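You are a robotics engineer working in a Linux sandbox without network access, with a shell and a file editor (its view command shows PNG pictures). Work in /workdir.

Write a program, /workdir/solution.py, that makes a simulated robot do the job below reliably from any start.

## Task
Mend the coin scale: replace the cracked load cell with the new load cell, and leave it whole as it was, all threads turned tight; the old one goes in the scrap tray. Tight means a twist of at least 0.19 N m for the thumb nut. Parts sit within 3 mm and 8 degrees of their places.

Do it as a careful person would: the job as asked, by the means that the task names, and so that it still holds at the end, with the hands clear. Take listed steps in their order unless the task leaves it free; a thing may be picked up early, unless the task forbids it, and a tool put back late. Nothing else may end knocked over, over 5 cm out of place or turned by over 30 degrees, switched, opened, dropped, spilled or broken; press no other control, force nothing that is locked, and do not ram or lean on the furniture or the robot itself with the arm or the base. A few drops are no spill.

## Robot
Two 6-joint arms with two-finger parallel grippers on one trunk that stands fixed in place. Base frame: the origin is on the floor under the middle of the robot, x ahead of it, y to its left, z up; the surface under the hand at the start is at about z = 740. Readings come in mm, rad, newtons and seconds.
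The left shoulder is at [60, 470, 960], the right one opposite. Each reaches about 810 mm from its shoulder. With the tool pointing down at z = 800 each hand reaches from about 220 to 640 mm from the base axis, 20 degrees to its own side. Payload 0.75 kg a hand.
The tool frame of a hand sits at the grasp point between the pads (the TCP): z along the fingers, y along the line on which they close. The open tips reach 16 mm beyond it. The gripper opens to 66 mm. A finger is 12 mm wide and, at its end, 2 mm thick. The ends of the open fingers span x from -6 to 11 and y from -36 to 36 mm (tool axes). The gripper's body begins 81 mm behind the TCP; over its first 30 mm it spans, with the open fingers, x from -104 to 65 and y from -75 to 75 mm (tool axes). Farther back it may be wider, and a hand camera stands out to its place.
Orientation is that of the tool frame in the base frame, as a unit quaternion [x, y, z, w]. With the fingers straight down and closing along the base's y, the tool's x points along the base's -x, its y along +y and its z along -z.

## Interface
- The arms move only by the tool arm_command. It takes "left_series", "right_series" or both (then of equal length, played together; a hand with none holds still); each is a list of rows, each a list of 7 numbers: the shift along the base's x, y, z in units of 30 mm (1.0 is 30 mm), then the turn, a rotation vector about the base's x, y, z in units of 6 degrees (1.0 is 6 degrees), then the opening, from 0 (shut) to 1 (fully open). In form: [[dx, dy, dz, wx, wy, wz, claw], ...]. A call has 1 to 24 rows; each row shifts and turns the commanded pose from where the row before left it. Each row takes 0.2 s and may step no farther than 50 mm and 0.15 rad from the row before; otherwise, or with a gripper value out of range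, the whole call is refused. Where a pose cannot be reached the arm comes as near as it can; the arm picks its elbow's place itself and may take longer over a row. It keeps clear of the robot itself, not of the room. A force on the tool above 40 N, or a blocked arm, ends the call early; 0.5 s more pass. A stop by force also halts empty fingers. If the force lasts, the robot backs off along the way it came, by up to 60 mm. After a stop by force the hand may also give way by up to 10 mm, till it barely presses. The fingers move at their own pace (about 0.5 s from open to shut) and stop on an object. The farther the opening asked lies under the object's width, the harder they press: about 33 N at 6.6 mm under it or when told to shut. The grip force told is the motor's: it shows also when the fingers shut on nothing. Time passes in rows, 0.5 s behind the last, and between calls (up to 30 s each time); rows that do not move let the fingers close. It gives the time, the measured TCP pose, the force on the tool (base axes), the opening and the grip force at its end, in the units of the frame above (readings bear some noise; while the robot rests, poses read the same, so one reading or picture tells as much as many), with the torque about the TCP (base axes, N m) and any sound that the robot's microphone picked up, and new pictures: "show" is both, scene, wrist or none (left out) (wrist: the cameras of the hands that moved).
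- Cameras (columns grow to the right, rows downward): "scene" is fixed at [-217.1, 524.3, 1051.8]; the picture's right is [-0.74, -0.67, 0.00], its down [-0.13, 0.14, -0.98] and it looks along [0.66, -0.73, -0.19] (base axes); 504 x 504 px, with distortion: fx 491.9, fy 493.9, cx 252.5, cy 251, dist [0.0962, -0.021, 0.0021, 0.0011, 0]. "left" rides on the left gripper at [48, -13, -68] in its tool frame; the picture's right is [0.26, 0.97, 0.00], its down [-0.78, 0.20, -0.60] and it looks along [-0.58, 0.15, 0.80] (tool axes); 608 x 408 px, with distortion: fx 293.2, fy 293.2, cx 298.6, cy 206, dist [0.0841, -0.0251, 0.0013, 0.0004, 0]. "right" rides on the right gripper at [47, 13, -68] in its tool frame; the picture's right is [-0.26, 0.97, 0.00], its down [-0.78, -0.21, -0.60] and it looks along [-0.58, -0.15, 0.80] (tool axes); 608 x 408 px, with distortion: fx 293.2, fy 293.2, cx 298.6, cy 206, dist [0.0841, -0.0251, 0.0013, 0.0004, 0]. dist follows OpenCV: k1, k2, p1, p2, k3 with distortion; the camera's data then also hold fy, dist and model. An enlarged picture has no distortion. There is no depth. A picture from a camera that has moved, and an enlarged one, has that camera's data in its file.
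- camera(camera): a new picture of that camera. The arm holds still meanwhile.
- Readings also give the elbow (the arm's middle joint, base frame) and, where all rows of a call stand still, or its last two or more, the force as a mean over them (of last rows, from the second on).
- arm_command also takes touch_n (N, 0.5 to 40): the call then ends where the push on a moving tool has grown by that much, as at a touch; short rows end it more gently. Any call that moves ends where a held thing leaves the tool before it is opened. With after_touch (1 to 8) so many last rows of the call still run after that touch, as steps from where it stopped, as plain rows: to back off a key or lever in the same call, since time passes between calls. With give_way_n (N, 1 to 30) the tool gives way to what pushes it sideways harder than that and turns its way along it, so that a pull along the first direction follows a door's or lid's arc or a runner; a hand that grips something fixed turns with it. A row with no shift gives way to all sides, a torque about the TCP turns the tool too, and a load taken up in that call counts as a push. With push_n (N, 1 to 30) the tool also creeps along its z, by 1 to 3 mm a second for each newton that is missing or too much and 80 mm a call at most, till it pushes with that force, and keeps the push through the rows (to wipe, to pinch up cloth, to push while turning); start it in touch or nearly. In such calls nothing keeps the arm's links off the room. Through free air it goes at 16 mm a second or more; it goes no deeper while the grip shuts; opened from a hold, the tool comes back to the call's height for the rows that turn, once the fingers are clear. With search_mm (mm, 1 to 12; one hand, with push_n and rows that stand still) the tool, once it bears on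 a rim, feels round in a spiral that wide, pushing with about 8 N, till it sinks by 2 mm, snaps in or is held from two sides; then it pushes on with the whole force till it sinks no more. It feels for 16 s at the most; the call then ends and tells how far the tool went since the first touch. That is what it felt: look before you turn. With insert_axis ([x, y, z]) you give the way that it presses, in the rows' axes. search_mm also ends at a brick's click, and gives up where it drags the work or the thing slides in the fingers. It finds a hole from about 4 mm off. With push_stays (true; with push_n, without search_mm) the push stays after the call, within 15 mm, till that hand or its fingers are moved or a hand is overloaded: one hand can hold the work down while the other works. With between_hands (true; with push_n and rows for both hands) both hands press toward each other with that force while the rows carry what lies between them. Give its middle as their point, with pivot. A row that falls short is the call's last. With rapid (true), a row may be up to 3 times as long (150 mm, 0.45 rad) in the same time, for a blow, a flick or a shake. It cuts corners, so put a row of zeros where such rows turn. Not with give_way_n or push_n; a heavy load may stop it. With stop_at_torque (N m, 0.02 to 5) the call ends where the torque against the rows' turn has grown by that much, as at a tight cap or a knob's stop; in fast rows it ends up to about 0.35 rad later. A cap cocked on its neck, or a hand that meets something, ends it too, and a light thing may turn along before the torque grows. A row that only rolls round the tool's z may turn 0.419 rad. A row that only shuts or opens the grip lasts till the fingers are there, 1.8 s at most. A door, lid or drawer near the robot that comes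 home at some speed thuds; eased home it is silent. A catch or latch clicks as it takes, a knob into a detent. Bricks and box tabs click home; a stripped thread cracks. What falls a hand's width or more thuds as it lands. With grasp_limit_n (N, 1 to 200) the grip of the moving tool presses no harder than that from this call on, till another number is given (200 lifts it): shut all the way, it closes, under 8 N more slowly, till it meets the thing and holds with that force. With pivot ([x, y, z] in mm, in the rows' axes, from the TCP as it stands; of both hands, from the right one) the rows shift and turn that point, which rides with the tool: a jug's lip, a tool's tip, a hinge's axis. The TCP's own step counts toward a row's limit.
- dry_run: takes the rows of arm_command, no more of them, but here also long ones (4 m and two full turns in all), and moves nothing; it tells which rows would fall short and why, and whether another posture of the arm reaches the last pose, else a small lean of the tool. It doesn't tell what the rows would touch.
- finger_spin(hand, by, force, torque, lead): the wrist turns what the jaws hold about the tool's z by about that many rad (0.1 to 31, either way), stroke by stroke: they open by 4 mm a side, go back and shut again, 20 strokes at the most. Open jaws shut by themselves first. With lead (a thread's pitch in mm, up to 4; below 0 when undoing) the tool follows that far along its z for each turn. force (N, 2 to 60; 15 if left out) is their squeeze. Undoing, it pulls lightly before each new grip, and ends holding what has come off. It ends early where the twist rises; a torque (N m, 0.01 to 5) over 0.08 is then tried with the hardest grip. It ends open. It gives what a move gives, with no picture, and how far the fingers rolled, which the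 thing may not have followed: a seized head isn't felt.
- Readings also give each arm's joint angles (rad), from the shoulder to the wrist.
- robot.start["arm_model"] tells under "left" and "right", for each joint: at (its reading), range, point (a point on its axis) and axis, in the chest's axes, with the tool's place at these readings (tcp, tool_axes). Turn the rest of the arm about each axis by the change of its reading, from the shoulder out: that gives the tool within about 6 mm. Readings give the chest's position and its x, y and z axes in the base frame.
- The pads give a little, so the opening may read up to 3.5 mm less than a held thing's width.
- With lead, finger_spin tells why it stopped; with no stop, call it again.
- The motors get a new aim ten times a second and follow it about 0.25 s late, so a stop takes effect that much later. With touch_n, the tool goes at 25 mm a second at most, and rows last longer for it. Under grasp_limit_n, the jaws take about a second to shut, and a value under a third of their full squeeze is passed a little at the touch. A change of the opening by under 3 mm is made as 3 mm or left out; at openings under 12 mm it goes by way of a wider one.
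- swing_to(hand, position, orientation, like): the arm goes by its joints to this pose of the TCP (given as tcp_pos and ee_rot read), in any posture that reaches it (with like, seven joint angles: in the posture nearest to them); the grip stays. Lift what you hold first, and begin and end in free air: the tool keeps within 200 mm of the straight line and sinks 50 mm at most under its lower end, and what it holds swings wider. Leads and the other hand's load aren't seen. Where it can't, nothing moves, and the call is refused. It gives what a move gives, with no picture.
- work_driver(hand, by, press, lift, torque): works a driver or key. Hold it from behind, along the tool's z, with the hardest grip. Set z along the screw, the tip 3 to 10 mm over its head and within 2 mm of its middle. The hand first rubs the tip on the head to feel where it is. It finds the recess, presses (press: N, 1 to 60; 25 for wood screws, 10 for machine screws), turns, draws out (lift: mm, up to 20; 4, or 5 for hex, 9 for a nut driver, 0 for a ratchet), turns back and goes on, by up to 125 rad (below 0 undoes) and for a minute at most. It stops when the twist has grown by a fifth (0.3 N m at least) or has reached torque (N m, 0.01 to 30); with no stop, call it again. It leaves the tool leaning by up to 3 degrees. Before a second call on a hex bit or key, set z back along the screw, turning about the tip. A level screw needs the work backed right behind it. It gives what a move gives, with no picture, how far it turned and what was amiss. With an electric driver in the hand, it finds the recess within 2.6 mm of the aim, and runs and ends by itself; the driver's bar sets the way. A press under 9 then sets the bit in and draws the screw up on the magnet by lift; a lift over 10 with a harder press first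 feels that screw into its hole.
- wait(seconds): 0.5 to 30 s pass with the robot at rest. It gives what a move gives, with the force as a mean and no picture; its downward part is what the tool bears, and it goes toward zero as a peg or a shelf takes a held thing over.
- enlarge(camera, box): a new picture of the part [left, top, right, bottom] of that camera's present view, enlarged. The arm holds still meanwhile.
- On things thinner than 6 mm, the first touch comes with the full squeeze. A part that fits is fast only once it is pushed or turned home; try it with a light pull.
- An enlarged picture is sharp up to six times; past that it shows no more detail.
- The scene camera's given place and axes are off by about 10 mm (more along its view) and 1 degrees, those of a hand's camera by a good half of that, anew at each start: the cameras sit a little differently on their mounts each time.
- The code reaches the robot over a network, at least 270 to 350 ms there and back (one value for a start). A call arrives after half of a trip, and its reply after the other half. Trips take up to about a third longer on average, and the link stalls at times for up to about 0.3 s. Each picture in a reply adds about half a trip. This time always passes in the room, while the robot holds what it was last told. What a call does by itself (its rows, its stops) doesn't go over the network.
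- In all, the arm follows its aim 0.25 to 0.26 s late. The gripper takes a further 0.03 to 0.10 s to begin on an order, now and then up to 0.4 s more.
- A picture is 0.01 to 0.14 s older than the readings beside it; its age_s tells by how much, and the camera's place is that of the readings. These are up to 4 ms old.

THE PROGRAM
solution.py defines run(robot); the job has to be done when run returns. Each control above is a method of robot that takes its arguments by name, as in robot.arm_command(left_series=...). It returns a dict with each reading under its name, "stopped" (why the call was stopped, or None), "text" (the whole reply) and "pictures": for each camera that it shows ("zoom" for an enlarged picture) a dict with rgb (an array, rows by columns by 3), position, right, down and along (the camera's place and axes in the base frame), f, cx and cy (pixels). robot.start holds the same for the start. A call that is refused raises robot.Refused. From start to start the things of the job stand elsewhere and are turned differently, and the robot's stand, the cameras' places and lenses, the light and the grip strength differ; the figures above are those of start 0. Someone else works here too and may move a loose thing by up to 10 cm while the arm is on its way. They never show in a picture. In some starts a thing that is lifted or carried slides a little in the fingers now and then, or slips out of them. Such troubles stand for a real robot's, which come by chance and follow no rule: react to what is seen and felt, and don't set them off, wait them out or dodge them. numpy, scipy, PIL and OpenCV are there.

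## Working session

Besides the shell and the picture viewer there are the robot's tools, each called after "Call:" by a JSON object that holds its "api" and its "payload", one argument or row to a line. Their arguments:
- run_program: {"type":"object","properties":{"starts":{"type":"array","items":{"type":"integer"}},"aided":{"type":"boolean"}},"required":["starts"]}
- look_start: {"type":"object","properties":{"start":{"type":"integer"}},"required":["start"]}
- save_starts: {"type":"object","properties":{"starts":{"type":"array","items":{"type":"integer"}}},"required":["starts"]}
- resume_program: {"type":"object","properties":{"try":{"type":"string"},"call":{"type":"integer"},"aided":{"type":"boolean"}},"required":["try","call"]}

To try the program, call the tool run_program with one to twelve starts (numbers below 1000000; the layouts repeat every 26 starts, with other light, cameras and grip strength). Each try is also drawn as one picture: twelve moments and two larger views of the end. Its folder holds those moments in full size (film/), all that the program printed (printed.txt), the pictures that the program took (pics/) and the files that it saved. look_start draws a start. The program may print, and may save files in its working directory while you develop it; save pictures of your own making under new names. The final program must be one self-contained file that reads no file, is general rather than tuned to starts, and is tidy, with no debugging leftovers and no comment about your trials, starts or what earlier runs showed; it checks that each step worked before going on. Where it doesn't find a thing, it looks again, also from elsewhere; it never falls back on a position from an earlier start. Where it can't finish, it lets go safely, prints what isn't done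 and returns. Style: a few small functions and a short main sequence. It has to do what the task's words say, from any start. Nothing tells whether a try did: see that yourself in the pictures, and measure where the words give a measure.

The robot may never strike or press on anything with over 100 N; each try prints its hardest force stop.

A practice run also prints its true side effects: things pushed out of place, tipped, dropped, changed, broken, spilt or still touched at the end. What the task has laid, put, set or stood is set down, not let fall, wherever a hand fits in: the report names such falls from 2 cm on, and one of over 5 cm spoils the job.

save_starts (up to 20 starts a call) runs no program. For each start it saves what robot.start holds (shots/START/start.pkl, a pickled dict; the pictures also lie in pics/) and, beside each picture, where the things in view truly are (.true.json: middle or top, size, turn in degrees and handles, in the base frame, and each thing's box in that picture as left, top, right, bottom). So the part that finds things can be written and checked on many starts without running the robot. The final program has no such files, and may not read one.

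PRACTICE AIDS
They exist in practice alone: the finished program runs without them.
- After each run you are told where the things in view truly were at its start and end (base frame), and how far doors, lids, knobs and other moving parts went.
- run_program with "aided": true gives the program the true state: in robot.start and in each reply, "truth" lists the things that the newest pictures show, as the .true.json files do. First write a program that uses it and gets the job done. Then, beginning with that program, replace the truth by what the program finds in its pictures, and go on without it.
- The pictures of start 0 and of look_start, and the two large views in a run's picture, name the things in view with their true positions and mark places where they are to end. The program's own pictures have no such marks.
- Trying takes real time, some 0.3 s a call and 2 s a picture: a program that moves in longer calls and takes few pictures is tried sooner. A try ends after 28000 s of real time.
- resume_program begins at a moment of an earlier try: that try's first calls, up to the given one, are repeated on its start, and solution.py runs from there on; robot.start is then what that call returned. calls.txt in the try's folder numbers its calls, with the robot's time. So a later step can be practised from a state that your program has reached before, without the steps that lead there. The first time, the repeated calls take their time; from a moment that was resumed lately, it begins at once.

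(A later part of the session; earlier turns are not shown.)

```bash
cd /workdir; cat src/30*.py; cat tools/runlib.py tools/dev.py tools/show.py
```

```text
# ---------------------------------------------------------------- finding a known shape in a picture

FAINT, PAD, WIDE = 0.015, 90, (8, 6, 4, 3, 2, 2, 1.4, 1, 1)
# Tests on the logs of green over red, of green over blue, and of the brightness over the board's.
COLOURS = {'board': lambda a, b, c: np.hypot(a - 0.08, b - 0.27) < 0.11,
           'green': lambda a, b, c: (a > 0.25) & (b > 0.08),
           'blue': lambda a, b, c: (a > 0.15) & (b < -0.12) & (c > -0.9),
           'brass': lambda a, b, c: (b > 0.52) & (a < -0.05),
           'red': lambda a, b, c: (a < -0.35) & (b < 0.25),
           'grey': lambda a, b, c: np.hypot(a + 0.03, b - 0.04) < 0.09}


class Photo:
    """A picture; poses here are in the camera's axes (right, down, along)."""

    def __init__(self, picture):
        self.rgb = np.asarray(picture['rgb'])
        self.size = np.array(self.rgb.shape[1::-1])
        self.focus = np.array([picture['f'], picture.get('fy', picture['f'])])
        self.middle = np.array([picture['cx'], picture['cy']])
        self.dist = np.array(picture.get('dist', np.zeros(5)), float)
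        self.told = np.eye(4)
        self.told[:3] = np.column_stack([picture[k] for k in ('right', 'down', 'along', 'position')])
        self.told[:3, :3] = Rotation.from_matrix(self.told[:3, :3]).as_matrix()
        self.smooth = cv2.GaussianBlur(self.rgb.astype(np.float32), (0, 0), 0.8)
        level = cv2.GaussianBlur(self.smooth, (0, 0), 6) + 30
        gx, gy = (cv2.Sobel(self.smooth, cv2.CV_32F, *d, scale=1 / 8) / level for d in ((1, 0), (0, 1)))
        self.slopes = np.dstack([(gx * gx).mean(2), (gx * gy).mean(2), (gy * gy).mean(2)])
        red, green, blue = np.moveaxis(np.log(self.smooth + 12), 2, 0)
        self.tint, self.maps = np.dstack([green - red, green - blue, green]), {}
        board = np.hypot(green - red - 0.08, green - blue - 0.27) < 0.16
        self.tint -= np.median(self.tint[board], 0) - [0.08, 0.27, 0] if board.sum() > 5000 else [0, 0, 4.9]

    def colour(self, name):
        return COLOURS[name](*np.moveaxis(self.tint, 2, 0))

    def cover(self, blockers):
        """The pixels that these (shape, pose, margin) cover."""
        mask = np.zeros(self.rgb.shape[:2], np.uint8)
        for points in (carry(T, corners) for shape, T, _ in blockers for corners in shape.corners):
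            if points[:, 2].min() > 2:
                cv2.fillConvexPoly(mask, cv2.convexHull(self.project(points).astype(np.int32)), 1)
        return cv2.dilate(mask, np.ones((9, 9), np.uint8)) > 0

    def project(self, points):
        xy = points[:, :2] / points[:, 2:].clip(1)
        r2 = (xy ** 2).sum(1, keepdims=True).clip(None, 2)
        k1, k2, p1, p2 = self.dist[:4]
        xy = xy * (1 + k1 * r2 + k2 * r2 ** 2 + 2 * (xy @ [p2, p1]).clip(-1, 1)[:, None]) + r2 * [p2, p1]
        return xy * self.focus + self.middle

    def rays(self, pixels):
        K = np.array([[self.focus[0], 0, self.middle[0]], [0, self.focus[1], self.middle[1]], [0, 0, 1]])
        xy = cv2.undistortPoints(np.array(pixels, float).reshape(-1, 1, 2), K, self.dist).reshape(-1, 2)
        return np.c_[xy, np.ones(len(xy))]

    def ground(self, view):
        """Where the ray of each pixel meets the board."""
        camera = inv(view)
        rays = self.rays(np.indices(self.size).T) @ camera[:3, :3].T
        return (camera[:2, 3] - camera[2, 3] * rays[:, :2] / rays[:, 2:].clip(None, -0.01)).reshape(*self.size[::-1], 2)

    def inside(self, pixels, border=3):
        return ((pixels > border) & (pixels < self.size - 1 - border)).all(-1)

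    @staticmethod
    def edginess(slopes, nx, ny):
        """The tone's slope across the direction (nx, ny), less that along it."""
        xx, xy, yy = np.moveaxis(slopes, -1, 0)
        across = (xx * nx * nx + 2 * xy * nx * ny + yy * ny * ny).clip(0)
        return (np.sqrt(across) - 1.5 * np.sqrt((xx + yy - across).clip(0))).clip(0)

    def profile(self, pixels, normals, offsets):
        grid = (pixels[:, None] + normals[:, None] * offsets[:, None]).astype(np.float32)
        slopes = cv2.remap(self.slopes, grid[..., 0], grid[..., 1], cv2.INTER_CUBIC)
        return self.edginess(slopes, normals[:, :1], normals[:, 1:])

    def edge_maps(self, blur):
        """How near each pixel is to an edge, for twelve directions of the edge."""
        if blur not in self.maps:
            maps = []
            for a in np.arange(12) * np.pi / 12:
                e = self.edginess(self.slopes, np.cos(a), np.sin(a)).astype(np.float32) ** 2
                e = cv2.dilate(e / (e + FAINT ** 2), np.ones((3, 3)))
                maps.append(cv2.GaussianBlur(e, (0, 0), blur) - 0.6 * cv2.GaussianBlur(e, (0, 0), 3 * blur + 2))
            self.maps[blur] = np.pad(np.array(maps), ((0, 0), (PAD, PAD), (PAD, PAD)))
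        return self.maps[blur]

    def outline(self, shape, T, blockers=()):
        """The shape's visible edge points, with their pixels, normals and weights."""
        index = shape.seen_from(inv(T)[:3, 3])
        points = carry(T, shape.points[index])
        pixels = self.project(points)
        keep = self.inside(pixels)
        keep[keep] = ~hidden(points[keep], blockers)
        index, pixels = index[keep], pixels[keep]
        along = 10 * (self.project(carry(T, shape.points[index] + 0.1 * shape.steps[index])) - pixels)
        length = norm(along, axis=1) + 1e-9
        return shape.points[index], pixels, along[:, ::-1] * [1, -1] / length[:, None], (length / 4).clip(None, 1.5)


def scan(photo, shape, T, blockers, reach, blur=2):
    """Slide the shape's outline over the picture; gives the best score and that shift in pixels."""
    _, pixels, normals, weights = photo.outline(shape, T, blockers)
    if len(pixels) < 12:
        return 0, np.zeros(2)
    maps, reach = photo.edge_maps(blur), int(min(reach, PAD - 2)) // 2 * 2
    bins = np.round(np.arctan2(normals[:, 1], normals[:, 0]) * 12 / np.pi).astype(int) % 12
    total = np.zeros((reach + 1, reach + 1), np.float32)
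    for (u, v), b, w in zip(np.round(pixels).astype(int) + PAD, bins, weights.astype(np.float32)):
        total += w * maps[b, v - reach:v + reach + 1:2, u - reach:u + reach + 1:2]
    v, u = np.unravel_index(total.argmax(), total.shape)
    return total.max() / (weights.sum() + 10), np.array([u, v]) * 2.0 - reach


def edge_pull(photo, T, outline, width):
    """Normal equations that draw the outline onto the edges within about width pixels of it."""
    points, pixels, normals, weights = outline
    offsets = np.arange(-np.ceil(2.5 * width + 1), np.ceil(2.5 * width + 1) + 0.1, 0.5)
    e = photo.profile(pixels, normals, offsets)
    before, here, after = e[:, :-2], e[:, 1:-1], e[:, 2:]
    where = offsets[1:-1] + 0.25 * (after - before) / (2 * here - before - after).clip(1e-6)
    likely = ((here > before) & (here >= after)) * here ** 2 / (here ** 2 + FAINT ** 2)
    likely = likely * np.sqrt(here / (here + 4 * FAINT)) * np.exp(-0.5 * (where / width).clip(-9, 9) ** 2)
    total = likely.sum(1)
    miss = (likely * where.clip(-99, 99)).sum(1) / (total + 1e-9)
    w = weights * total / (total + 0.1) / width ** 2
    moves = [T @ pose(d[:3], d[3:]) for d in 0.01 * np.eye(6)]
    J = np.column_stack([((photo.project(carry(M, points)) - pixels) * normals).sum(1) * 100 for M in moves])
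    support = (weights * (total / (total + 0.1))).sum()
    return J.T @ (J * w[:, None]), J.T @ (w * miss), support / (weights.sum() + 5)


def settle(views, T, guess, spread, widths=(4, 3, 2, 2, 1.4, 1.4, 1, 1, 0.8, 0.8)):
    """Fit one pose to views (photo, shape, blockers, to the camera's axes), held near guess by spread (own axes).

    Gives the pose, the share of the outline that found an edge, and the pose's covariance."""
    prior = np.diag(1 / np.square(spread, dtype=float))
    outlines = None
    for k, width in enumerate(widths):
        if k % 3 == 0:
            outlines = [photo.outline(shape, V @ T, blockers) for photo, shape, blockers, V in views]
        H, g, shares = prior.copy(), prior @ six(inv(T) @ guess), [0]
        for (photo, _, _, V), (points, _, normals, weights) in zip(views, outlines):
            if len(points) > 5:
                outline = points, photo.project(carry(V @ T, points)), normals, weights
                h, pull, share = edge_pull(photo, V @ T, outline, width)
                H, g, shares = H + h, g + pull, shares + [share]
        step = np.linalg.solve(H, g)
        T = T @ pose(step[:3], step[3:])
    return T, sum(shares) / len(views), inv(H)


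def find(photo, shape, guess, blockers, spread, reach=0):
    """Fit a shape near its guessed pose, also after sliding it by up to reach pixels."""
    starts = [guess]
    if reach > 4:
        depth = carry(guess, shape.points)[:, 2].mean()
        starts.append(pose(np.r_[scan(photo, shape, guess, blockers, reach)[1] * depth / photo.focus, 0]) @ guess)
    return max((settle([(photo, shape, blockers, SAME)], T, guess, spread) for T in starts), key=lambda fit: fit[1])


def blobs(mask, near, count):
    """The middles of the mask's patches, large ones in parts, from the pixel near outward."""
    mask = cv2.morphologyEx(mask.astype(np.uint8), cv2.MORPH_OPEN, np.ones((3, 3), np.uint8))
    labels = cv2.connectedComponents(cv2.dilate(mask, np.ones((9, 9), np.uint8)))[1]
    pixels, middles = np.argwhere(mask)[:, ::-1], []
    while len(pixels) and len(middles) < count:
        u, v = pixels[norm(pixels - near, axis=1).argmin()]
        patch = (norm(pixels - (u, v), axis=1) < 90) & (labels[pixels[:, 1], pixels[:, 0]] == labels[v, u])
        middles += [pixels[patch].mean(0)] * int(patch.sum() > 30)
        pixels = pixels[~patch]
    return middles


def hidden(points, blockers):
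    """Which points, in the camera's axes, lie behind one of the blockers (shape, pose, margin)."""
    behind = points[:, 2] < 20
    for shape, T, margin in blockers:
        behind |= shape.hides(inv(T)[:3, 3], carry(inv(T), points), margin)
    return behind


def hunt(photo, view, shape, anchor, pixels, blockers, spread, rests=(SAME,)):
    """Fits of a shape whose point anchor shows near one of the pixels, in one of its rests and with any yaw.

    The first of the blockers are the fingers; on the others it may lie."""
    camera, tries, heights = inv(view), [], np.arange(64, -1, -4)
    for pixel, rest in product(pixels, rests):
        ray, point, scores = photo.rays([pixel])[0], carry(rest, anchor), []
        slope = camera[2, :3] @ ray
        if slope > -0.3:
            continue
        floor = (heights * hidden(np.outer((heights - camera[2, 3]) / slope, ray), blockers[1:])).max()
        depth = (floor + point[2] - camera[2, 3]) / slope
        for yaw in range(0, 360, 9):
            T = view @ at(*carry(camera, depth * ray), yaw) @ pose(-point) @ rest
            score, shift = scan(photo, shape, T, blockers[:1], 26, 3)
            scores.append((score, pose(np.r_[shift * depth / photo.focus, 0]) @ T))
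        tries += sorted(scores, key=lambda t: -t[0])[:3]
    best = [T for _, T in sorted(tries, key=lambda t: -t[0])[:5 + len(rests)]]
    return sorted((settle([(photo, shape, blockers, SAME)], T, T, spread, WIDE) for T in best), key=lambda fit: -fit[1])
exec(open('/workdir/tools/dev.py').read())
def loadrun(r):
    d=sorted(glob.glob(f'/workdir/runs/{r}*'))[0];L=pickle.load(open(d+'/log.pkl','rb'))
    shots=[e['call'] for e in L if e['kind']=='shot'];fs=sorted([f for f in glob.glob(d+'/pics/*.png') if not os.path.basename(f).startswith('000_')],key=lambda f:int(os.path.basename(f).split('_')[0]))
    files=dict(zip(shots,fs[len(fs)-len(shots):]))
    looks={e['call']:e for e in L if e['kind']=='look'}
    return L,files,looks
def pic(files,c): return loadpic(files[c][:-4])
import sys,glob,pickle,json,os
_src=''.join(open(f).read()+'\n\n' for f in sorted(glob.glob('/workdir/src/*.py')))
exec(compile(_src,'srcall','exec'))
np.set_printoptions(suppress=True,precision=2,linewidth=200)
def draw(photo,items,k=2,gamma=0.8,crop=None):
    im=((photo.rgb[...,::-1]/255.)**gamma*255).astype(np.uint8)
    im=cv2.resize(im,None,fx=k,fy=k,interpolation=cv2.INTER_CUBIC)
    cols=[(0,0,255),(0,255,255),(255,0,255),(255,255,0),(0,255,0),(255,128,0),(255,255,255)]
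    for i,it in enumerate(items):
        shape,T=it[:2];bl=it[2] if len(it)>2 else ()
        _,px,n,w=photo.outline(shape,T,bl)
        for p in (px+0.5)*k-0.5: cv2.circle(im,tuple(np.round(p*16).astype(int)),12,cols[i%7],-1,cv2.LINE_AA,4)
    if crop: im=im[crop[1]*k:crop[3]*k,crop[0]*k:crop[2]*k]
    return im
def tile(ims,n,out='/workdir/tmp/a.png'):
    H=max(i.shape[0] for i in ims); W=max(i.shape[1] for i in ims)
    ims=[cv2.copyMakeBorder(i,0,H-i.shape[0],0,W-i.shape[1],0) for i in ims]
    while len(ims)%n: ims.append(ims[0]*0)
    cv2.imwrite(out,np.vstack([np.hstack(ims[i:i+n]) for i in range(0,len(ims),n)]))
def label(im,t):
    im=np.ascontiguousarray(im);cv2.putText(im,str(t),(5,20),0,0.6,(0,0,0),4);cv2.putText(im,str(t),(5,20),0,0.6,(0,255,255),1);return im
def rectify(photo,T,o,ex,ey,rx,ry,k=8,grid=10,gamma=0.8):
    """plane o+a*ex+b*ey of the frame T (->camera)"""
    a=np.arange(rx[0],rx[1],1/k);b=np.arange(ry[1],ry[0],-1/k)
    A,B=np.meshgrid(a,b);P=np.array(o)+A.reshape(-1,1)*ex+B.reshape(-1,1)*ey
    uv=photo.project(carry(T,P)).astype(np.float32).reshape(*A.shape,2)
    im=cv2.remap(((photo.rgb[...,::-1]/255.)**gamma*255).astype(np.uint8),uv[...,0],uv[...,1],cv2.INTER_CUBIC)
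    ov=im.copy()
    for g in np.arange(np.ceil(rx[0]/grid)*grid,rx[1],grid):
        u=int(round((g-rx[0])*k));cv2.line(ov,(u,0),(u,im.shape[0]),(0,0,255),1);cv2.putText(im,'%g'%g,(u+2,12),0,0.4,(0,255,255),1);cv2.putText(ov,'%g'%g,(u+2,12),0,0.4,(0,255,255),1)
    for g in np.arange(np.ceil(ry[0]/grid)*grid,ry[1],grid):
        v=int(round((ry[1]-g)*k));cv2.line(ov,(0,v),(im.shape[1],v),(0,0,255),1);cv2.putText(im,'%g'%g,(2,v-2),0,0.4,(0,255,255),1);cv2.putText(ov,'%g'%g,(2,v-2),0,0.4,(0,255,255),1)
    return cv2.addWeighted(im,0.6,ov,0.4,0)
def TT(p,R):
    T=np.eye(4);T[:3,:3]=R;T[:3,3]=p;return T
def merge(items):
    class S(Shape):
        def __init__(s): pass
    m=S();m.planes=[];m.corners=[]
    m.points=np.vstack([carry(T,s.points) for s,T in items]);m.steps=np.vstack([s.steps@T[:3,:3].T for s,T in items]);m.normals=np.vstack([s.normals@T[:3,:3].T for s,T in items]);m.sharp=np.concatenate([s.sharp for s,T in items])
    for s,T in items: m.planes+=[p@inv(T) for p in s.planes]
    return m
def lock(ph,shape,T0,c=(0,50,60),bl=(),spread=[20,20,20,5,5,5],reach=70):
    best=None;c=carry(T0,[c])[0]
    for dz in (-15,0,15):
      for rz in (-4,0,4):
        T=pose(c/norm(c)*dz+c,(0,0,rz))@pose(-c)@T0;sc,sh=scan(ph,shape,T,bl,reach,3)
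        T=pose(np.r_[sh*c[2]/ph.focus[0],0])@T
        r=settle([(ph,shape,bl,SAME)],T,T0,spread,widths=(8,6,4,3,2,2,1.4,1,1))
        if best is None or r[1]>best[1]: best=r
    return best
X,Y,Z=np.eye(3)
from scipy.spatial import cKDTree
def match(photo,shape,T,bl,width):
    points,pixels,normals,weights=photo.outline(shape,T,bl)
    offsets=np.arange(-np.ceil(2.5*width+1),np.ceil(2.5*width+1)+0.1,0.5)
    e=photo.profile(pixels,normals,offsets)
    before,here,after=e[:,:-2],e[:,1:-1],e[:,2:]
    where=offsets[1:-1]+0.25*(after-before)/(2*here-before-after).clip(1e-6)
    likely=((here>before)&(here>=after))*here**2/(here**2+FAINT**2)
    likely=likely*np.sqrt(here/(here+4*FAINT))*np.exp(-0.5*(where/width).clip(-9,9)**2)
    total=likely.sum(1);miss=(likely*where.clip(-99,99)).sum(1)/(total+1e-9)
    return points,pixels,normals,weights*total/(total+0.1),miss
def bundle(build,par,free,groups,widths,sd=2.0,verbose=True):
    """build(par)->dict of shapes; groups: [key,[photos],T,blockers]"""
    par=dict(par)
    for width in widths:
        sh=build(par);D={k:[] for k in sh}
        for f in free:
            p2=dict(par);p2[f]+=0.05;s2=build(p2)
            for k in sh:
                a,b=sh[k],s2[k];ta=a.steps/norm(a.steps,axis=1)[:,None];tb=b.steps/norm(b.steps,axis=1)[:,None]
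                _,nn=cKDTree(b.points).query(a.points,k=6);d=b.points[nn]-a.points[:,None];t=tb[nn]
                d-=t*(d*t).sum(2,keepdims=True);cost=norm(d,axis=2)+5*(1-np.abs((t*ta[:,None]).sum(2)));j=cost.argmin(1);d=d[np.arange(len(d)),j];d[cost.min(1)>0.12]=0
                D[k].append(d/0.05)
        n=len(free);N=n+6*len(groups);H=np.eye(N)*1e-4;g=np.zeros(N);H[:n,:n]+=np.eye(n)/sd**2;res=[]
        for gi,G in enumerate(groups):
            key,phs,T,bl=G;tree=cKDTree(sh[key].points)
            for ph in phs:
                if len(ph.outline(sh[key],T,bl)[0])<6: continue
                pts,px,nr,w,miss=match(ph,sh[key],T,bl,width);idx=tree.query(pts)[1]
                J=np.zeros((len(pts),N))
                for i in range(n): J[:,i]=((ph.project(carry(T,pts+0.01*D[key][i][idx]))-px)*nr).sum(1)*100
                for i,d in enumerate(0.01*np.eye(6)): J[:,n+6*gi+i]=((ph.project(carry(T@pose(d[:3],d[3:]),pts))-px)*nr).sum(1)*100
                H+=J.T@(J*w[:,None]);g+=J.T@(w*miss);res.append(np.sqrt((w*miss**2).sum()/w.sum()))
        x=np.linalg.solve(H,g)
        for i,f in enumerate(free): par[f]+=x[i]
        for gi,G in enumerate(groups): G[2]=G[2]@pose(x[n+6*gi:n+6*gi+3],x[n+6*gi+3:n+6*gi+6])
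        if verbose: print(width,'rms',np.mean(res).round(3),'maxstep',np.abs(x[:n]).max().round(2),flush=True)
    s=np.sqrt(np.diag(inv(H)))
    print({f:(round(float(par[f]),2),round(float(s[i]),2)) for i,f in enumerate(free)})
    return par
def loadpic(f):
    d=json.load(open(f+'.json'));d['rgb']=cv2.imread(f+'.png')[...,::-1].copy();return Photo(d)
MOUNT0={}
for h,s in (('left',-1),('right',1)):
    M=np.eye(4);M[:3]=np.array([[-.256*s,.967,0],[-.776,-.205*s,-.596],[-.576,-.153*s,.803],[47.5,12.7*s,-67.1]]).T
    M[:3,:3]=Rotation.from_matrix(M[:3,:3]).as_matrix();MOUNT0[h]=M
def calib(h,vs):
    views=[(ph,fingers(round(w,1),8),(),SAME) for ph,w in vs];best=None
    for dz in range(-24,25,6):
        T=pose((0,0,dz))@inv(MOUNT0[h]);sc,sh=scan(views[0][0],views[0][1],T,(),60,3);T=pose(np.r_[sh*(97+dz)/293,0])@T
        r=settle(views,T,inv(MOUNT0[h]),[6,6,6,.5,.5,.5],widths=(8,6,4,3,2,2,1.4,1,1))
        if best is None or r[1]>best[1]: best=r
    return best[0]
"""show.py run [calls...] : overlays of the fits"""
import sys,glob,pickle,cv2,numpy as np,os
d=sorted(glob.glob(f'/workdir/runs/{sys.argv[1]}*'))[0];L=pickle.load(open(d+'/log.pkl','rb'))
K=float(os.environ.get('K',1));N=int(os.environ.get('N',3));OFF=int(os.environ.get('OFF',0));RAW=os.environ.get('RAW')
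shots=[e['call'] for e in L if e['kind']=='shot'];fs=sorted([f for f in glob.glob(d+'/pics/*.png') if not os.path.basename(f).startswith('000_')],key=lambda f:int(os.path.basename(f).split('_')[0]))
files=dict(zip(shots,fs[len(fs)-len(shots):]))
calls=[]
for a in sys.argv[2:]:
    if '-' in a: x,y=map(int,a.split('-'));calls+=[c for c in sorted(files) if x<=c<=y]
    else: calls.append(int(a))
ims=[]
for c in calls:
    im=cv2.imread(files[c]);im=((im/255.)**0.8*255).astype(np.uint8);im=cv2.resize(im,None,fx=K,fy=K,interpolation=cv2.INTER_CUBIC);t=str(c)
    for i,e in enumerate([e for e in L if e['kind']=='fit' and e['call']==c]):
        t+=' %.2f'%e['share']
        if not RAW:
          for p in (e['px']+0.5)*K-0.5: cv2.circle(im,tuple(np.round(p*16).astype(int)),10,[(0,0,255),(255,0,255),(0,255,255),(255,255,0)][i%4],-1,cv2.LINE_AA,4)
    cv2.putText(im,t,(5,20),0,0.6,(0,0,0),4);cv2.putText(im,t,(5,20),0,0.6,(0,255,255),1)
    if os.environ.get('CROP'):
        x0,y0,x1,y1=[int(int(v)*K) for v in os.environ['CROP'].split(',')];im=np.ascontiguousarray(im[y0:y1,x0:x1]);cv2.putText(im,t,(5,20),0,0.6,(0,0,0),4);cv2.putText(im,t,(5,20),0,0.6,(0,255,255),1)
    ims.append(im)
H=max(i.shape[0] for i in ims);W=max(i.shape[1] for i in ims);ims=[cv2.copyMakeBorder(i,0,H-i.shape[0],0,W-i.shape[1],0) for i in ims]
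while len(ims)%N: ims.append(ims[0]*0)
cv2.imwrite('/workdir/tmp/a.png',np.vstack([np.hstack(ims[i:i+N]) for i in range(0,len(ims),N)]))
```

```bash
cd /workdir; ls runs | tail -14; for s in 52 53 54 55 56 57; do echo "== $s"; grep -E "OVER thumb|TROUBLE|SPINNER|DONE" runs/025_start$s*/log.txt | sed 's/  */ /g;s/\[ /[/g' | awk '/DONE 8/{p=1} p' | cut -c1-130 | head -40; done
```

```text
024_start44
024_start46
025_start52
025_start53
025_start54
025_start55
025_start56
025_start57
025_start58
025_start59
025_start60
025_start61
025_start62
025_start63
== 52
[278 606s] DONE 8 refit clamp plate
[278 606s] SPINNER left lean 14 span 150 middle 315
[291 624s] OVER thumb nut depth 3 [0.61 -0.34 6.03 0.33 0.32 0.3 ]
[293 628s] OVER thumb nut depth 3 [1.09 0.68 -0.91 0.56 0.42 0.42]
[345 765s] DONE 9 screw_on thumb nut
[345 765s] SPINNER left lean 0 span 320 middle 305
[361 786s] OVER thumb nut depth 3 [-0.22 -0.15 8.23 -0.19 -0.31 0.09]
[363 790s] OVER thumb nut depth 3 [1.46 -2.1 2.39 -5.33 -1.38 0.03]
[365 795s] OVER thumb nut depth 3 [1.54 -2.22 2.65 -5.49 -1.31 0.02]
[367 800s] OVER thumb nut depth 3 [1.52 -2.25 2.72 -5.44 -1.02 0.07]
[376 810s] OVER thumb nut depth 3 [-0.34 -0.14 5.38 0.04 0.1 -0.18]
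[378 814s] OVER thumb nut depth 3 [1.24 -2.24 2.4 -4.56 -1.4 -0.31]
[380 819s] OVER thumb nut depth 3 [1.19 -2.17 2.42 -4.71 -1.24 -0.17]
[382 824s] OVER thumb nut depth 3 [1.28 -2.31 2.63 -4.7 -1.2 -0.18]
[390 836s] TROUBLE the left hand cannot get to its place ['attempt', 'screw_on', 'put_on', 'insert', 'align', 'trim', '_tr1']
[410 889s] SPINNER left lean 0 span 320 middle 305
[424 915s] OVER thumb nut depth 3 [0.23 -0.84 6.62 0.31 -0.28 -0.01]
[426 919s] OVER thumb nut depth 3 [0.74 -0.39 1.03 0.06 -0.21 -0.07]
[462 1011s] DONE 10 screw_on thumb nut
[462 1011s] SPINNER left lean 0 span 320 middle 305
[462 1011s] SPINNER left lean 14 span 150 middle 315
[504 1090s] DONE 11 tighten thumb nut
[539 1145s] DONE 12 refit scoop carrier
[565 1183s] DONE 13 refit coin scoop
== 53
[304 555s] DONE 8 refit clamp plate
[304 555s] SPINNER left lean 0 span 320 middle 330
[318 575s] OVER thumb nut depth 3 [0.33 -0.09 8.05 -2.05 -0.69 0.41]
[320 578s] OVER thumb nut depth 3 [1.25 -1.02 1.53 -4.45 -2.61 0.47]
[322 583s] OVER thumb nut depth 3 [1.45 -1.13 1.67 -5.17 -3.33 0.59]
[324 588s] OVER thumb nut depth 3 [1.48 -1.16 1.68 -5.29 -3.43 0.5 ]
[332 600s] TROUBLE the left hand cannot get to its place ['attempt', 'screw_on', 'put_on', 'insert', 'align', 'trim', '_tr1']
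[351 649s] SPINNER left lean 0 span 320 middle 330
[374 684s] OVER thumb nut depth 3 [0.35 0.41 4.92 0.08 -0.72 0.23]
[376 688s] OVER thumb nut depth 3 [0.44 0.17 0.21 -0.04 -0.83 0.13]
[413 781s] DONE 9 screw_on thumb nut
[413 781s] SPINNER left lean 0 span 320 middle 325
[428 800s] OVER thumb nut depth 3 [0.24 -0.64 6.91 -0.05 -0.31 -0.17]
[430 803s] OVER thumb nut depth 3 [0.54 -0.28 0.69 -0.13 -0.49 -0.07]
[463 889s] DONE 10 screw_on thumb nut
[463 889s] SPINNER left lean 0 span 320 middle 325
[463 889s] SPINNER left lean 0 span 320 middle 330
[491 935s] DONE 11 tighten thumb nut
[520 975s] DONE 12 refit scoop carrier
[530 992s] TROUBLE the coin scoop is not in the fingers ['take', 'lift', 'go', 'check_move', 'check_grip', 'lose', '_tr1']
[565 1075s] DONE 13 refit coin scoop
== 54
[444 941s] DONE 8 refit clamp plate
[444 941s] SPINNER right lean 26 span 100 middle 400
[457 961s] OVER thumb nut depth 3 [-0.1 -0.25 5.83 0.16 -0.34 0.14]
[459 964s] OVER thumb nut depth 3 [2.28 0.81 5.64 0.34 -0.84 0.04]
[461 968s] OVER thumb nut depth 3 [3.12 -0.83 5.72 -0.39 -0.78 0.27]
[463 973s] OVER thumb nut depth 3 [3.23 -0.71 5.68 -0.27 -0.82 0.23]
[474 984s] OVER thumb nut depth 3 [-0.11 -0.2 5.22 0.12 0.36 0.17]
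[476 987s] OVER thumb nut depth 3 [1.47 1.02 4.97 -1.05 -0.09 0.29]
[478 992s] OVER thumb nut depth 3 [2.93 1.17 4.93 -2.95 0.22 0.35]
[480 997s] OVER thumb nut depth 3 [-0.28 -2.99 1.96 -3.58 0.7 0.56]
[492 1009s] OVER thumb nut depth 3 [-0.07 -0.15 5.73 -0.24 -0.12 0.2 ]
[494 1012s] OVER thumb nut depth 3 [1.53 0.79 5.63 0.24 -0.5 0.36]
[496 1017s] OVER thumb nut depth 3 [2.53 0.07 5.44 0.16 -0.44 0.27]
[498 1022s] OVER thumb nut depth 3 [-0.32 -3.97 2.39 -3.13 0.23 0.59]
[517 1041s] OVER thumb nut depth 3 [-0.26 0.54 7.31 0.14 0.47 -0.02]
[519 1044s] OVER thumb nut depth 3 [0.32 1.17 6. 0.57 0.45 -0.12]
[521 1048s] OVER thumb nut depth 3 [1.59 0.67 5.7 0.44 0.22 0.31]
[523 1053s] OVER thumb nut depth 3 [-3.68 4.43 2.11 0.12 1.04 0.36]
[525 1056s] TROUBLE the thumb nut did not go onto its seat ['run', 'attempt', 'attempt', 'screw_on', 'put_on', 'insert', '_tr1']
[547 1117s] SPINNER right lean 26 span 100 middle 400
[562 1147s] OVER thumb nut depth 3 [0.1 0.37 6.74 0.16 -0.06 0.26]
[564 1150s] OVER thumb nut depth 3 [2.09 2.06 5.91 0.51 -0.61 0.45]
[566 1156s] OVER thumb nut depth 3 [3.03 1.96 5.95 0.32 -0.68 0.33]
[568 1160s] OVER thumb nut depth 3 [4.79 5.91 3.23 11.05 -0.85 0.18]
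[578 1172s] OVER thumb nut depth 3 [0.32 -0.72 6.9 -4.74 -0.09 -0.07]
[580 1175s] OVER thumb nut depth 3 [1.91 1.17 5.26 -4.47 -0.43 -0.1 ]
[582 1180s] OVER thumb nut depth 3 [3.26 2.5 5.25 -4.34 -0.67 -0.02]
[584 1184s] OVER thumb nut depth 3 [4.35 1.46 5.89 -5.2 -0.42 -0.32]
[591 1191s] OVER thumb nut depth 3 [-0.13 0.08 8.79 0.2 0.36 0.17]
[593 1194s] OVER thumb nut depth 3 [2.55 2.22 5.24 0.69 -0.52 0.02]
[595 1199s] OVER thumb nut depth 3 [3.27 1.38 5.24 0.2 -0.54 -0.09]
[597 1204s] OVER thumb nut depth 3 [-0.35 -4.47 3.05 -5.31 0.12 0.3 ]
[607 1214s] OVER thumb nut depth 3 [-0.52 0.03 7.2 -0.41 0.33 0.19]
[609 1217s] OVER thumb nut depth 3 [2.09 3.3 6.11 0.62 -0.26 0.23]
[611 1222s] OVER thumb nut depth 3 [3.38 3.91 3.17 0.13 -0.31 -0.12]
[613 1226s] OVER thumb nut depth 3 [0.13 5.57 2.82 1.59 -0.37 0.6 ]
[615 1229s] TROUBLE the thumb nut did not go onto its seat ['run', 'attempt', 'attempt', 'screw_on', 'put_on', 'insert', '_tr1']
[633 1276s] SPINNER right lean 26 span 100 middle 400
[654 1311s] OVER thumb nut depth 3 [0.14 -0.36 7.36 -0.12 0.08 -0.12]
[656 1314s] OVER thumb nut depth 3 [1.87 0.16 6.21 -0.25 -0.64 -0.18]
== 55
[245 474s] DONE 8 refit clamp plate
[245 474s] SPINNER left lean 0 span 320 middle 320
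[262 496s] OVER thumb nut depth 3 [-0.53 -0.02 6.76 -0.09 -0.15 0.18]
[264 498s] OVER thumb nut depth 3 [0.31 0.24 0.21 -0.33 -0.48 0.17]
[298 587s] DONE 9 screw_on thumb nut
[298 587s] SPINNER left lean 0 span 320 middle 315
[323 615s] OVER thumb nut depth 3 [0.37 0.18 7.92 0.05 0.51 0.01]
[325 617s] OVER thumb nut depth 3 [0.1 0.22 0.11 0.17 0.18 0.02]
[358 701s] DONE 10 screw_on thumb nut
[358 701s] SPINNER left lean 0 span 320 middle 315
[358 701s] SPINNER left lean 0 span 320 middle 320
[386 741s] DONE 11 tighten thumb nut
[388 747s] TROUBLE the scoop carrier does not lie as it did ['bring', 'take', 'reach_for', '<lambda>', 'spot_lying', 'lose', '_tr1
[428 828s] DONE 12 refit scoop carrier
[452 865s] DONE 13 refit coin scoop
== 56
[384 812s] DONE 8 refit clamp plate
[384 812s] SPINNER right lean 26 span 100 middle 400
[400 839s] OVER thumb nut depth 3 [-0.34 -0.12 7.7 0.53 0.18 0.29]
[402 842s] OVER thumb nut depth 3 [0.29 -0.51 0.41 0.33 0.03 0.19]
[494 1036s] DONE 9 screw_on thumb nut
[494 1036s] SPINNER right lean 14 span 150 middle 405
[511 1059s] OVER thumb nut depth 3 [0.39 -0.26 7.94 -0.2 0.16 0.11]
[513 1062s] OVER thumb nut depth 3 [1.57 -1.49 1.79 -3.43 -1.53 -0.15]
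[515 1067s] OVER thumb nut depth 3 [1.59 -1.82 1.94 -3.44 -1.46 -0.26]
[517 1072s] OVER thumb nut depth 3 [1.29 -1.27 1.58 -3.19 -1.22 -0.04]
[526 1081s] OVER thumb nut depth 3 [0.15 -0.29 5.85 -0.07 0.12 -0.42]
[528 1084s] OVER thumb nut depth 3 [1.51 -2.22 1.98 -3.37 -1.27 -0.35]
[530 1089s] OVER thumb nut depth 3 [1.71 -3.05 2.5 -3.9 -1.84 -0.36]
[532 1094s] OVER thumb nut depth 3 [2.09 -3.76 2.98 -3.92 -1.78 -0.04]
[540 1106s] TROUBLE the right hand cannot get to its place ['attempt', 'screw_on', 'put_on', 'insert', 'align', 'trim', '_tr1']
[541 1111s] TROUBLE the right hand was stopped on its way ['attempt', 'park', 'set_down', 'hover', 'travel', 'check_move', '_tr1']
[542 1114s] TROUBLE the right hand was stopped on its way ['attempt', 'park', 'set_down', 'hover', 'travel', 'check_move', '_tr1']
[543 1118s] TROUBLE the right hand was stopped on its way ['attempt', 'park', 'set_down', 'hover', 'travel', 'check_move', '_tr1']
 _attempt(bench,step,*things);snapshot(bench,'s%d'%STEP[0]);say('DONE',STEP[0],step.__name__,things[0].name)
== 57
[269 572s] DONE 8 refit clamp plate
[269 572s] SPINNER left lean 14 span 120 middle 320
[286 593s] OVER thumb nut depth 3 [-0.6 -0.25 8. 0.39 1.04 0.01]
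[288 596s] OVER thumb nut depth 3 [0.52 0.64 -0.86 1.32 -0.37 -0.04]
[358 753s] DONE 9 screw_on thumb nut
[358 753s] SPINNER left lean 0 span 320 middle 315
[375 774s] OVER thumb nut depth 3 [-0.28 0.61 6.84 -0. 0.3 0.32]
[377 777s] OVER thumb nut depth 3 [0.08 -0.21 1.21 -0.35 -0.14 0.15]
[410 865s] DONE 10 screw_on thumb nut
[410 865s] SPINNER left lean 0 span 320 middle 315
[410 865s] SPINNER left lean 20 span 130 middle 315
[453 960s] DONE 11 tighten thumb nut
[477 999s] DONE 12 refit scoop carrier
[498 1030s] DONE 13 refit coin scoop
```

```bash
cd /workdir; cat tmp/nutchk.py; for s in 58 59 60 61 62 63; do echo "== $s"; grep -E "OVER thumb|TROUBLE|SPINNER|DONE" runs/025_start$s*/log.txt | sed 's/  */ /g;s/\[ /[/g' | awk '/DONE 8/{p=1} p' | cut -c1-130 | head -30; done
```

```text
exec(open('/workdir/tools/runlib.py').read())
import re
def s6(T): return np.r_[T[:3,3],turn_of(at(yaw=-yaw_of(T))@T)[:2],yaw_of(T)]
mid=at(z=6.5)
for n in map(int,sys.argv[1:]):
    L,files,looks=loadrun(f'025_start{n}');txt=open(f'/workdir/runs/025_start{n}/log.txt').read()
    overs={int(m[0]):m[1] for m in re.findall(r'\[(\d+) \d+s\] OVER thumb nut depth 3 (.*)',txt)}
    P=None;seat=[];print('==',n)
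    for c in sorted(looks):
        lk=looks[c];h=[t for t in lk['things'][3:5] if t[2]]
        bl=[(fingers(round(lk['width'])),lk['mount'],1.0)]
        if not h:
            P=None;continue
        ph=pic(files,c);first=P is None
        if first: P=h[0][1]
        T=P@mid;nrm=T[:3,:3].T@[0,1,0];nrm[2]=0;turn=np.cross(T[:3,:3]@nrm/norm(nrm),[0,1,0]);G=nudged(T,np.r_[0,-T[1,3],0,np.degrees(turn)])@inv(mid)
        F,share,_=find(ph,joined([(NUT,G)]),lk['mount'],bl,HELD,12);m=six(inv(lk['mount'])@F);P=inv(lk['mount'])@F@G
        W=inv(lk['view'])@lk['mount']@P
        if first or c in overs or abs(m[4])>1.2: print(c,'first' if first else '','%.2f'%share,'rot %.1f'%m[4],*([gap(at(np.sign(W[0,3])*28,72,64.8,yaw_of(W)),W)[:5].round(1),'was',overs[c].replace('  ',' ')] if c in overs else []))
== 58
[449 989s] DONE 8 refit clamp plate
[449 989s] SPINNER left lean 20 span 90 middle 315
[474 1018s] OVER thumb nut depth 3 [0.09 -0.11 6.92 -0.11 0.07 -0.09]
[476 1021s] OVER thumb nut depth 3 [0.31 0.36 -0.1 0.48 -0.88 -0.31]
[581 1227s] DONE 9 screw_on thumb nut
[581 1227s] SPINNER left lean 14 span 140 middle 310
[596 1245s] OVER thumb nut depth 3 [-0.42 -0.16 5.97 -0.29 0.89 -0.25]
[598 1248s] OVER thumb nut depth 3 [-0.37 0.49 0.48 0.18 0.43 -0.38]
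[669 1417s] DONE 10 screw_on thumb nut
[669 1417s] SPINNER left lean 14 span 140 middle 310
[669 1417s] SPINNER left lean 26 span 100 middle 310
[699 1465s] DONE 11 tighten thumb nut
[728 1509s] DONE 12 refit scoop carrier
[747 1537s] DONE 13 refit coin scoop
== 59
[277 630s] DONE 8 refit clamp plate
[277 630s] SPINNER left lean 14 span 150 middle 315
[292 651s] OVER thumb nut depth 3 [0.2 -0.03 5.97 -0.44 0.66 -0.07]
[294 654s] OVER thumb nut depth 3 [-1.41 -1.46 1.62 -2.54 4.3 0. ]
[296 659s] OVER thumb nut depth 3 [-1.63 -1.79 1.86 -2.73 4.55 -0.11]
[298 664s] OVER thumb nut depth 3 [-2.11 -2.18 2.25 -2.68 4.77 0.01]
[306 678s] TROUBLE the left hand cannot get to its place ['attempt', 'screw_on', 'put_on', 'insert', 'align', 'trim', '_tr1']
[308 682s] TROUBLE the place for the thumb nut is taken ['run', 'run', 'attempt', 'attempt', 'park', 'set_down', '_tr1']
[309 688s] TROUBLE the thumb nut is not in the fingers ['set_down', 'hover', 'travel', 'check_move', 'check_grip', 'lose', '_tr1']
[323 729s] SPINNER left lean 14 span 150 middle 315
[341 759s] OVER thumb nut depth 3 [-0.05 -0.05 7.05 0.15 0.68 0.04]
[343 762s] OVER thumb nut depth 3 [0. -1.59 -0.57 -0.29 0.57 -0.07]
[346 772s] TROUBLE the thumb nut is not on its stud ['attempt', 'screw_on', 'run_down', 'regrip', 'measure', 'lose', '_tr1']
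 _attempt(bench,step,*things);snapshot(bench,'s%d'%STEP[0]);say('DONE',STEP[0],step.__name__,things[0].name)
== 60
[470 1033s] DONE 8 refit clamp plate
[470 1033s] SPINNER left lean 26 span 100 middle 310
[505 1079s] OVER thumb nut depth 3 [-0.58 -0.39 8.54 0.25 0.82 -0.01]
[507 1082s] OVER thumb nut depth 3 [1.27 -1.33 5.38 -0.35 0.62 0.57]
[509 1087s] OVER thumb nut depth 3 [2.56 -3.8 5.23 -0.47 0.4 0.17]
[511 1092s] OVER thumb nut depth 3 [2.85 -2.09 5.21 -0.05 1.38 -0.15]
[516 1098s] OVER thumb nut depth 3 [0.53 0.35 7.68 -0.11 0.06 -0.04]
[518 1101s] OVER thumb nut depth 3 [2.18 -0.17 4.74 0.09 1.25 -0.08]
[520 1106s] OVER thumb nut depth 3 [3.01 -3.67 5.26 -0.73 1.48 -0.11]
[522 1112s] OVER thumb nut depth 3 [5.83 -3.25 2.57 -0.46 1.74 -0.59]
[530 1120s] OVER thumb nut depth 3 [0.74 0.05 5.27 0.5 0.92 -0.11]
[532 1124s] OVER thumb nut depth 3 [1.06 -1.19 5.34 0.05 1.9 -0.17]
[534 1129s] OVER thumb nut depth 3 [2.2 -2.73 5.29 0.08 2.37 -0.16]
[536 1134s] OVER thumb nut depth 3 [-3.6 -0.5 2.26 -0.03 3.73 0.2 ]
[550 1150s] OVER thumb nut depth 3 [-0.5 -0.05 6.15 0.19 0.65 -0.06]
[552 1153s] OVER thumb nut depth 3 [2.13 -1.89 5.38 -0.76 -0.24 0.02]
[554 1158s] OVER thumb nut depth 3 [2.07 -2.91 5.62 -0.86 0.02 -0.11]
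[556 1163s] OVER thumb nut depth 3 [-2.43 -0.4 1.73 0.19 2.97 0.33]
[558 1166s] TROUBLE the thumb nut did not go onto its seat ['run', 'attempt', 'attempt', 'screw_on', 'put_on', 'insert', '_tr1']
[578 1220s] SPINNER left lean 26 span 100 middle 310
[593 1247s] OVER thumb nut depth 3 [0.69 0.16 5.03 -0.32 -0.14 0.18]
[595 1251s] OVER thumb nut depth 3 [1.61 -0.44 5.13 -0.39 -0.57 0.12]
[597 1256s] OVER thumb nut depth 3 [1.77 -3.32 5.4 -0.58 -0.85 -0.51]
[599 1261s] OVER thumb nut depth 3 [-4.56 -0.58 2.71 0.02 4.03 0.45]
[604 1266s] OVER thumb nut depth 3 [0.31 -0.68 5.98 0.02 -0.76 0.06]
[606 1270s] OVER thumb nut depth 3 [1.05 -1.88 6.08 0.07 -0.7 0.19]
[608 1275s] OVER thumb nut depth 3 [0.42 -3.2 6.05 -0.05 -0.67 0.01]
[610 1280s] OVER thumb nut depth 3 [-2.82 -2.63 5.06 0.81 1.99 -0.25]
[617 1287s] OVER thumb nut depth 3 [-0.33 -0.49 7.3 -0.24 0.12 -0.13]
[619 1291s] OVER thumb nut depth 3 [1.37 -1.44 5.38 -0.32 -0.33 0.03]
== 61
[249 543s] DONE 8 refit clamp plate
[249 543s] SPINNER left lean 20 span 150 middle 315
[264 562s] OVER thumb nut depth 3 [-0.3 -0.18 8.95 -0.11 0.1 -0.04]
[266 565s] OVER thumb nut depth 3 [-2.98 -2.65 2.53 -1.95 3.82 -0.27]
[268 570s] OVER thumb nut depth 3 [-3.02 -2.63 2.56 -1.92 3.77 -0.33]
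[270 574s] OVER thumb nut depth 3 [-2.84 -2.56 2.44 -1.51 3.82 -0.06]
[283 587s] OVER thumb nut depth 3 [0.06 -0.03 7.01 0.16 -0.23 -0.03]
[285 590s] OVER thumb nut depth 3 [1.15 0.15 5.05 0.4 -0.85 0.26]
[287 595s] OVER thumb nut depth 3 [0.21 -0.58 0.57 0.57 -0.09 -0.21]
[353 760s] DONE 9 screw_on thumb nut
[353 760s] SPINNER left lean 0 span 320 middle 315
[355 765s] TROUBLE the thumb nut does not lie as it did ['put_on', 'take', 'reach_for', '<lambda>', 'spot_lying', 'lose', '_tr1']
[369 802s] SPINNER left lean 0 span 320 middle 315
[383 826s] OVER thumb nut depth 3 [-0.48 0.14 5.67 0.46 -0.28 0.17]
[385 830s] OVER thumb nut depth 3 [0.82 -0.62 0.71 -0.14 -0.14 0.1 ]
[424 922s] DONE 10 screw_on thumb nut
[424 922s] SPINNER left lean 0 span 320 middle 315
[424 922s] SPINNER left lean 14 span 150 middle 315
[463 979s] DONE 11 tighten thumb nut
[466 989s] TROUBLE the scoop carrier does not lie as it did ['bring', 'take', 'reach_for', '<lambda>', 'spot_lying', 'lose', '_tr1
[541 1110s] DONE 12 refit scoop carrier
[597 1180s] DONE 13 refit coin scoop
== 62
[388 831s] DONE 8 refit clamp plate
[388 831s] SPINNER right lean 26 span 100 middle 50
[404 862s] OVER thumb nut depth 3 [0.11 0.33 6.51 0.39 -0.17 0.31]
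[406 865s] OVER thumb nut depth 3 [0.79 1.03 5.13 0.56 -0.3 0.56]
[408 870s] OVER thumb nut depth 3 [1.64 1.74 4.91 0.81 0.04 0.48]
[410 875s] OVER thumb nut depth 3 [0.3 0.57 0.28 0.53 -0.33 0.4 ]
[502 1068s] DONE 9 screw_on thumb nut
[502 1068s] SPINNER right lean 14 span 140 middle 410
[516 1088s] OVER thumb nut depth 3 [0.82 -0.01 7.49 -0.02 -0.46 -0.25]
[518 1091s] OVER thumb nut depth 3 [1.76 -2.61 2.68 -3.55 -2.49 -0.42]
[520 1096s] OVER thumb nut depth 3 [1.74 -2.82 2.8 -3.67 -2.31 -0.7 ]
[522 1100s] OVER thumb nut depth 3 [1.63 -2.34 2.49 -3.29 -2.58 -0.67]
[529 1107s] OVER thumb nut depth 3 [0.23 0.58 6.65 0.04 -0.22 -0.11]
[531 1110s] OVER thumb nut depth 3 [1.32 0.18 4.91 0.09 -0.9 -0.35]
[533 1115s] OVER thumb nut depth 3 [1.95 -2.43 2.55 -3.33 -2.22 -0.25]
[535 1120s] OVER thumb nut depth 3 [1.89 -2.07 2.77 -3.09 -2.57 -0.3 ]
[540 1124s] OVER thumb nut depth 3 [-0.15 0.22 6.03 0.25 -0.38 -0.01]
[542 1127s] OVER thumb nut depth 3 [0.54 1.32 5.7 0.61 -0.66 -0.15]
[544 1132s] OVER thumb nut depth 3 [1.66 2.16 5.8 0.76 -1.04 -0.15]
[546 1137s] OVER thumb nut depth 3 [2.47 -3.69 3.07 -2.73 -1.82 0.08]
[551 1142s] OVER thumb nut depth 3 [-0.56 -0.11 6.26 0.34 -0.02 -0.23]
[553 1145s] OVER thumb nut depth 3 [-0.06 1.38 5.79 0.99 -0.19 0.14]
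[555 1150s] OVER thumb nut depth 3 [2.02 1.38 6.3 0.67 -0.49 -0.07]
[557 1154s] OVER thumb nut depth 3 [0.53 2.04 5.53 1.33 -0.23 -0.14]
[559 1157s] TROUBLE the thumb nut did not go onto its seat ['run', 'attempt', 'attempt', 'screw_on', 'put_on', 'insert', '_tr1']
[578 1204s] SPINNER right lean 14 span 140 middle 410
[588 1227s] TROUBLE the thumb nut is not in the fingers ['put_on', 'hover', 'travel', 'check_move', 'check_grip', 'lose', '_tr1']
[602 1262s] SPINNER right lean 14 span 140 middle 410
[620 1292s] OVER thumb nut depth 3 [0.13 0.53 7.2 0.63 -0.34 -0.08]
[622 1295s] OVER thumb nut depth 3 [1.42 -1.61 2.03 -3.14 -1.87 -0.35]
== 63
[256 552s] DONE 8 refit clamp plate
[256 552s] SPINNER left lean 14 span 120 middle 320
[272 572s] OVER thumb nut depth 3 [0.53 -0.3 7.3 -0.05 0.03 0.11]
[274 575s] OVER thumb nut depth 3 [1.12 0.34 -0.01 -0.11 0.88 0.25]
[356 760s] DONE 9 screw_on thumb nut
[356 760s] SPINNER left lean 0 span 320 middle 310
[373 782s] OVER thumb nut depth 3 [0.66 -0.04 7.85 -0.18 0.26 0.19]
[375 786s] OVER thumb nut depth 3 [2.27 -1.11 2.97 -0.74 -0.38 0.17]
[377 790s] OVER thumb nut depth 3 [2.28 -1.14 2.94 -1.18 0.09 0.62]
[379 795s] OVER thumb nut depth 3 [2.48 -1.72 2.59 -5.73 -1.08 0.51]
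[389 806s] OVER thumb nut depth 3 [0.51 0.49 7.04 -1.74 -0.53 -0.04]
[391 809s] OVER thumb nut depth 3 [2.69 -2.1 2.97 -4.92 -1.42 -0.03]
[393 814s] OVER thumb nut depth 3 [2.61 -2.19 3.02 -5.12 -1.37 0.03]
[395 818s] OVER thumb nut depth 3 [2.55 -2.26 2.92 -5.39 -0.87 -0.11]
[405 830s] OVER thumb nut depth 3 [-0.11 0.04 5.77 -3.43 -2.41 -0.23]
[407 833s] OVER thumb nut depth 3 [2.5 -1.95 3.66 -0.53 -1.89 -0.2 ]
[409 838s] OVER thumb nut depth 3 [2.27 -1.73 3. -0.82 -1.72 -0.07]
[411 843s] OVER thumb nut depth 3 [2.55 -1.82 2.59 -4.34 -2.17 -0.06]
[419 855s] TROUBLE the left hand cannot get to its place ['attempt', 'screw_on', 'put_on', 'insert', 'align', 'trim', '_tr1']
[438 905s] SPINNER left lean 0 span 320 middle 310
[459 936s] OVER thumb nut depth 3 [-0.44 0.01 8.75 -0.37 0.08 0.47]
[461 939s] OVER thumb nut depth 3 [2.47 -1.53 2.29 -4.86 -1.23 0.47]
[463 944s] OVER thumb nut depth 3 [2.42 -1.54 2.17 -5.15 -0.92 0.39]
[465 948s] OVER thumb nut depth 3 [2.54 -1.76 2.44 -5.43 -0.81 0.48]
[472 955s] OVER thumb nut depth 3 [0.1 -0.02 6.49 -0.15 -0.96 0.14]
[474 958s] OVER thumb nut depth 3 [2.65 -1.67 2.4 -3.96 -1.45 0.04]
[476 963s] OVER thumb nut depth 3 [2.71 -1.82 2.56 -4.35 -1.47 -0.07]
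[478 968s] OVER thumb nut depth 3 [2.9 -2.08 2.85 -4.61 -0.86 0.13]
[486 979s] TROUBLE the left hand cannot get to its place ['attempt', 'screw_on', 'put_on', 'insert', 'align', 'trim', '_tr1']
[505 1029s] SPINNER left lean 0 span 320 middle 310
```

```bash
cd /workdir; export OMP_NUM_THREADS=1; K=4 N=2 RAW=1 CROP=200,120,420,300 python3 tools/show.py 025_start63 373 375; cp tmp/a.png tmp/b1.png;  K=4 N=2 RAW=1 CROP=200,120,420,300 python3 tools/show.py 025_start60 505 507; python3 -c "
import cv2,numpy as np
cv2.imwrite('tmp/a.png',np.vstack([cv2.imread('tmp/b1.png'),cv2.imread('tmp/a.png')]))"; grep -l enlarge runs/*/calls.txt | head
```

```text
runs/004_start0/calls.txt
runs/005_start13/calls.txt
runs/008_start39/calls.txt
runs/010_start39/calls.txt
```

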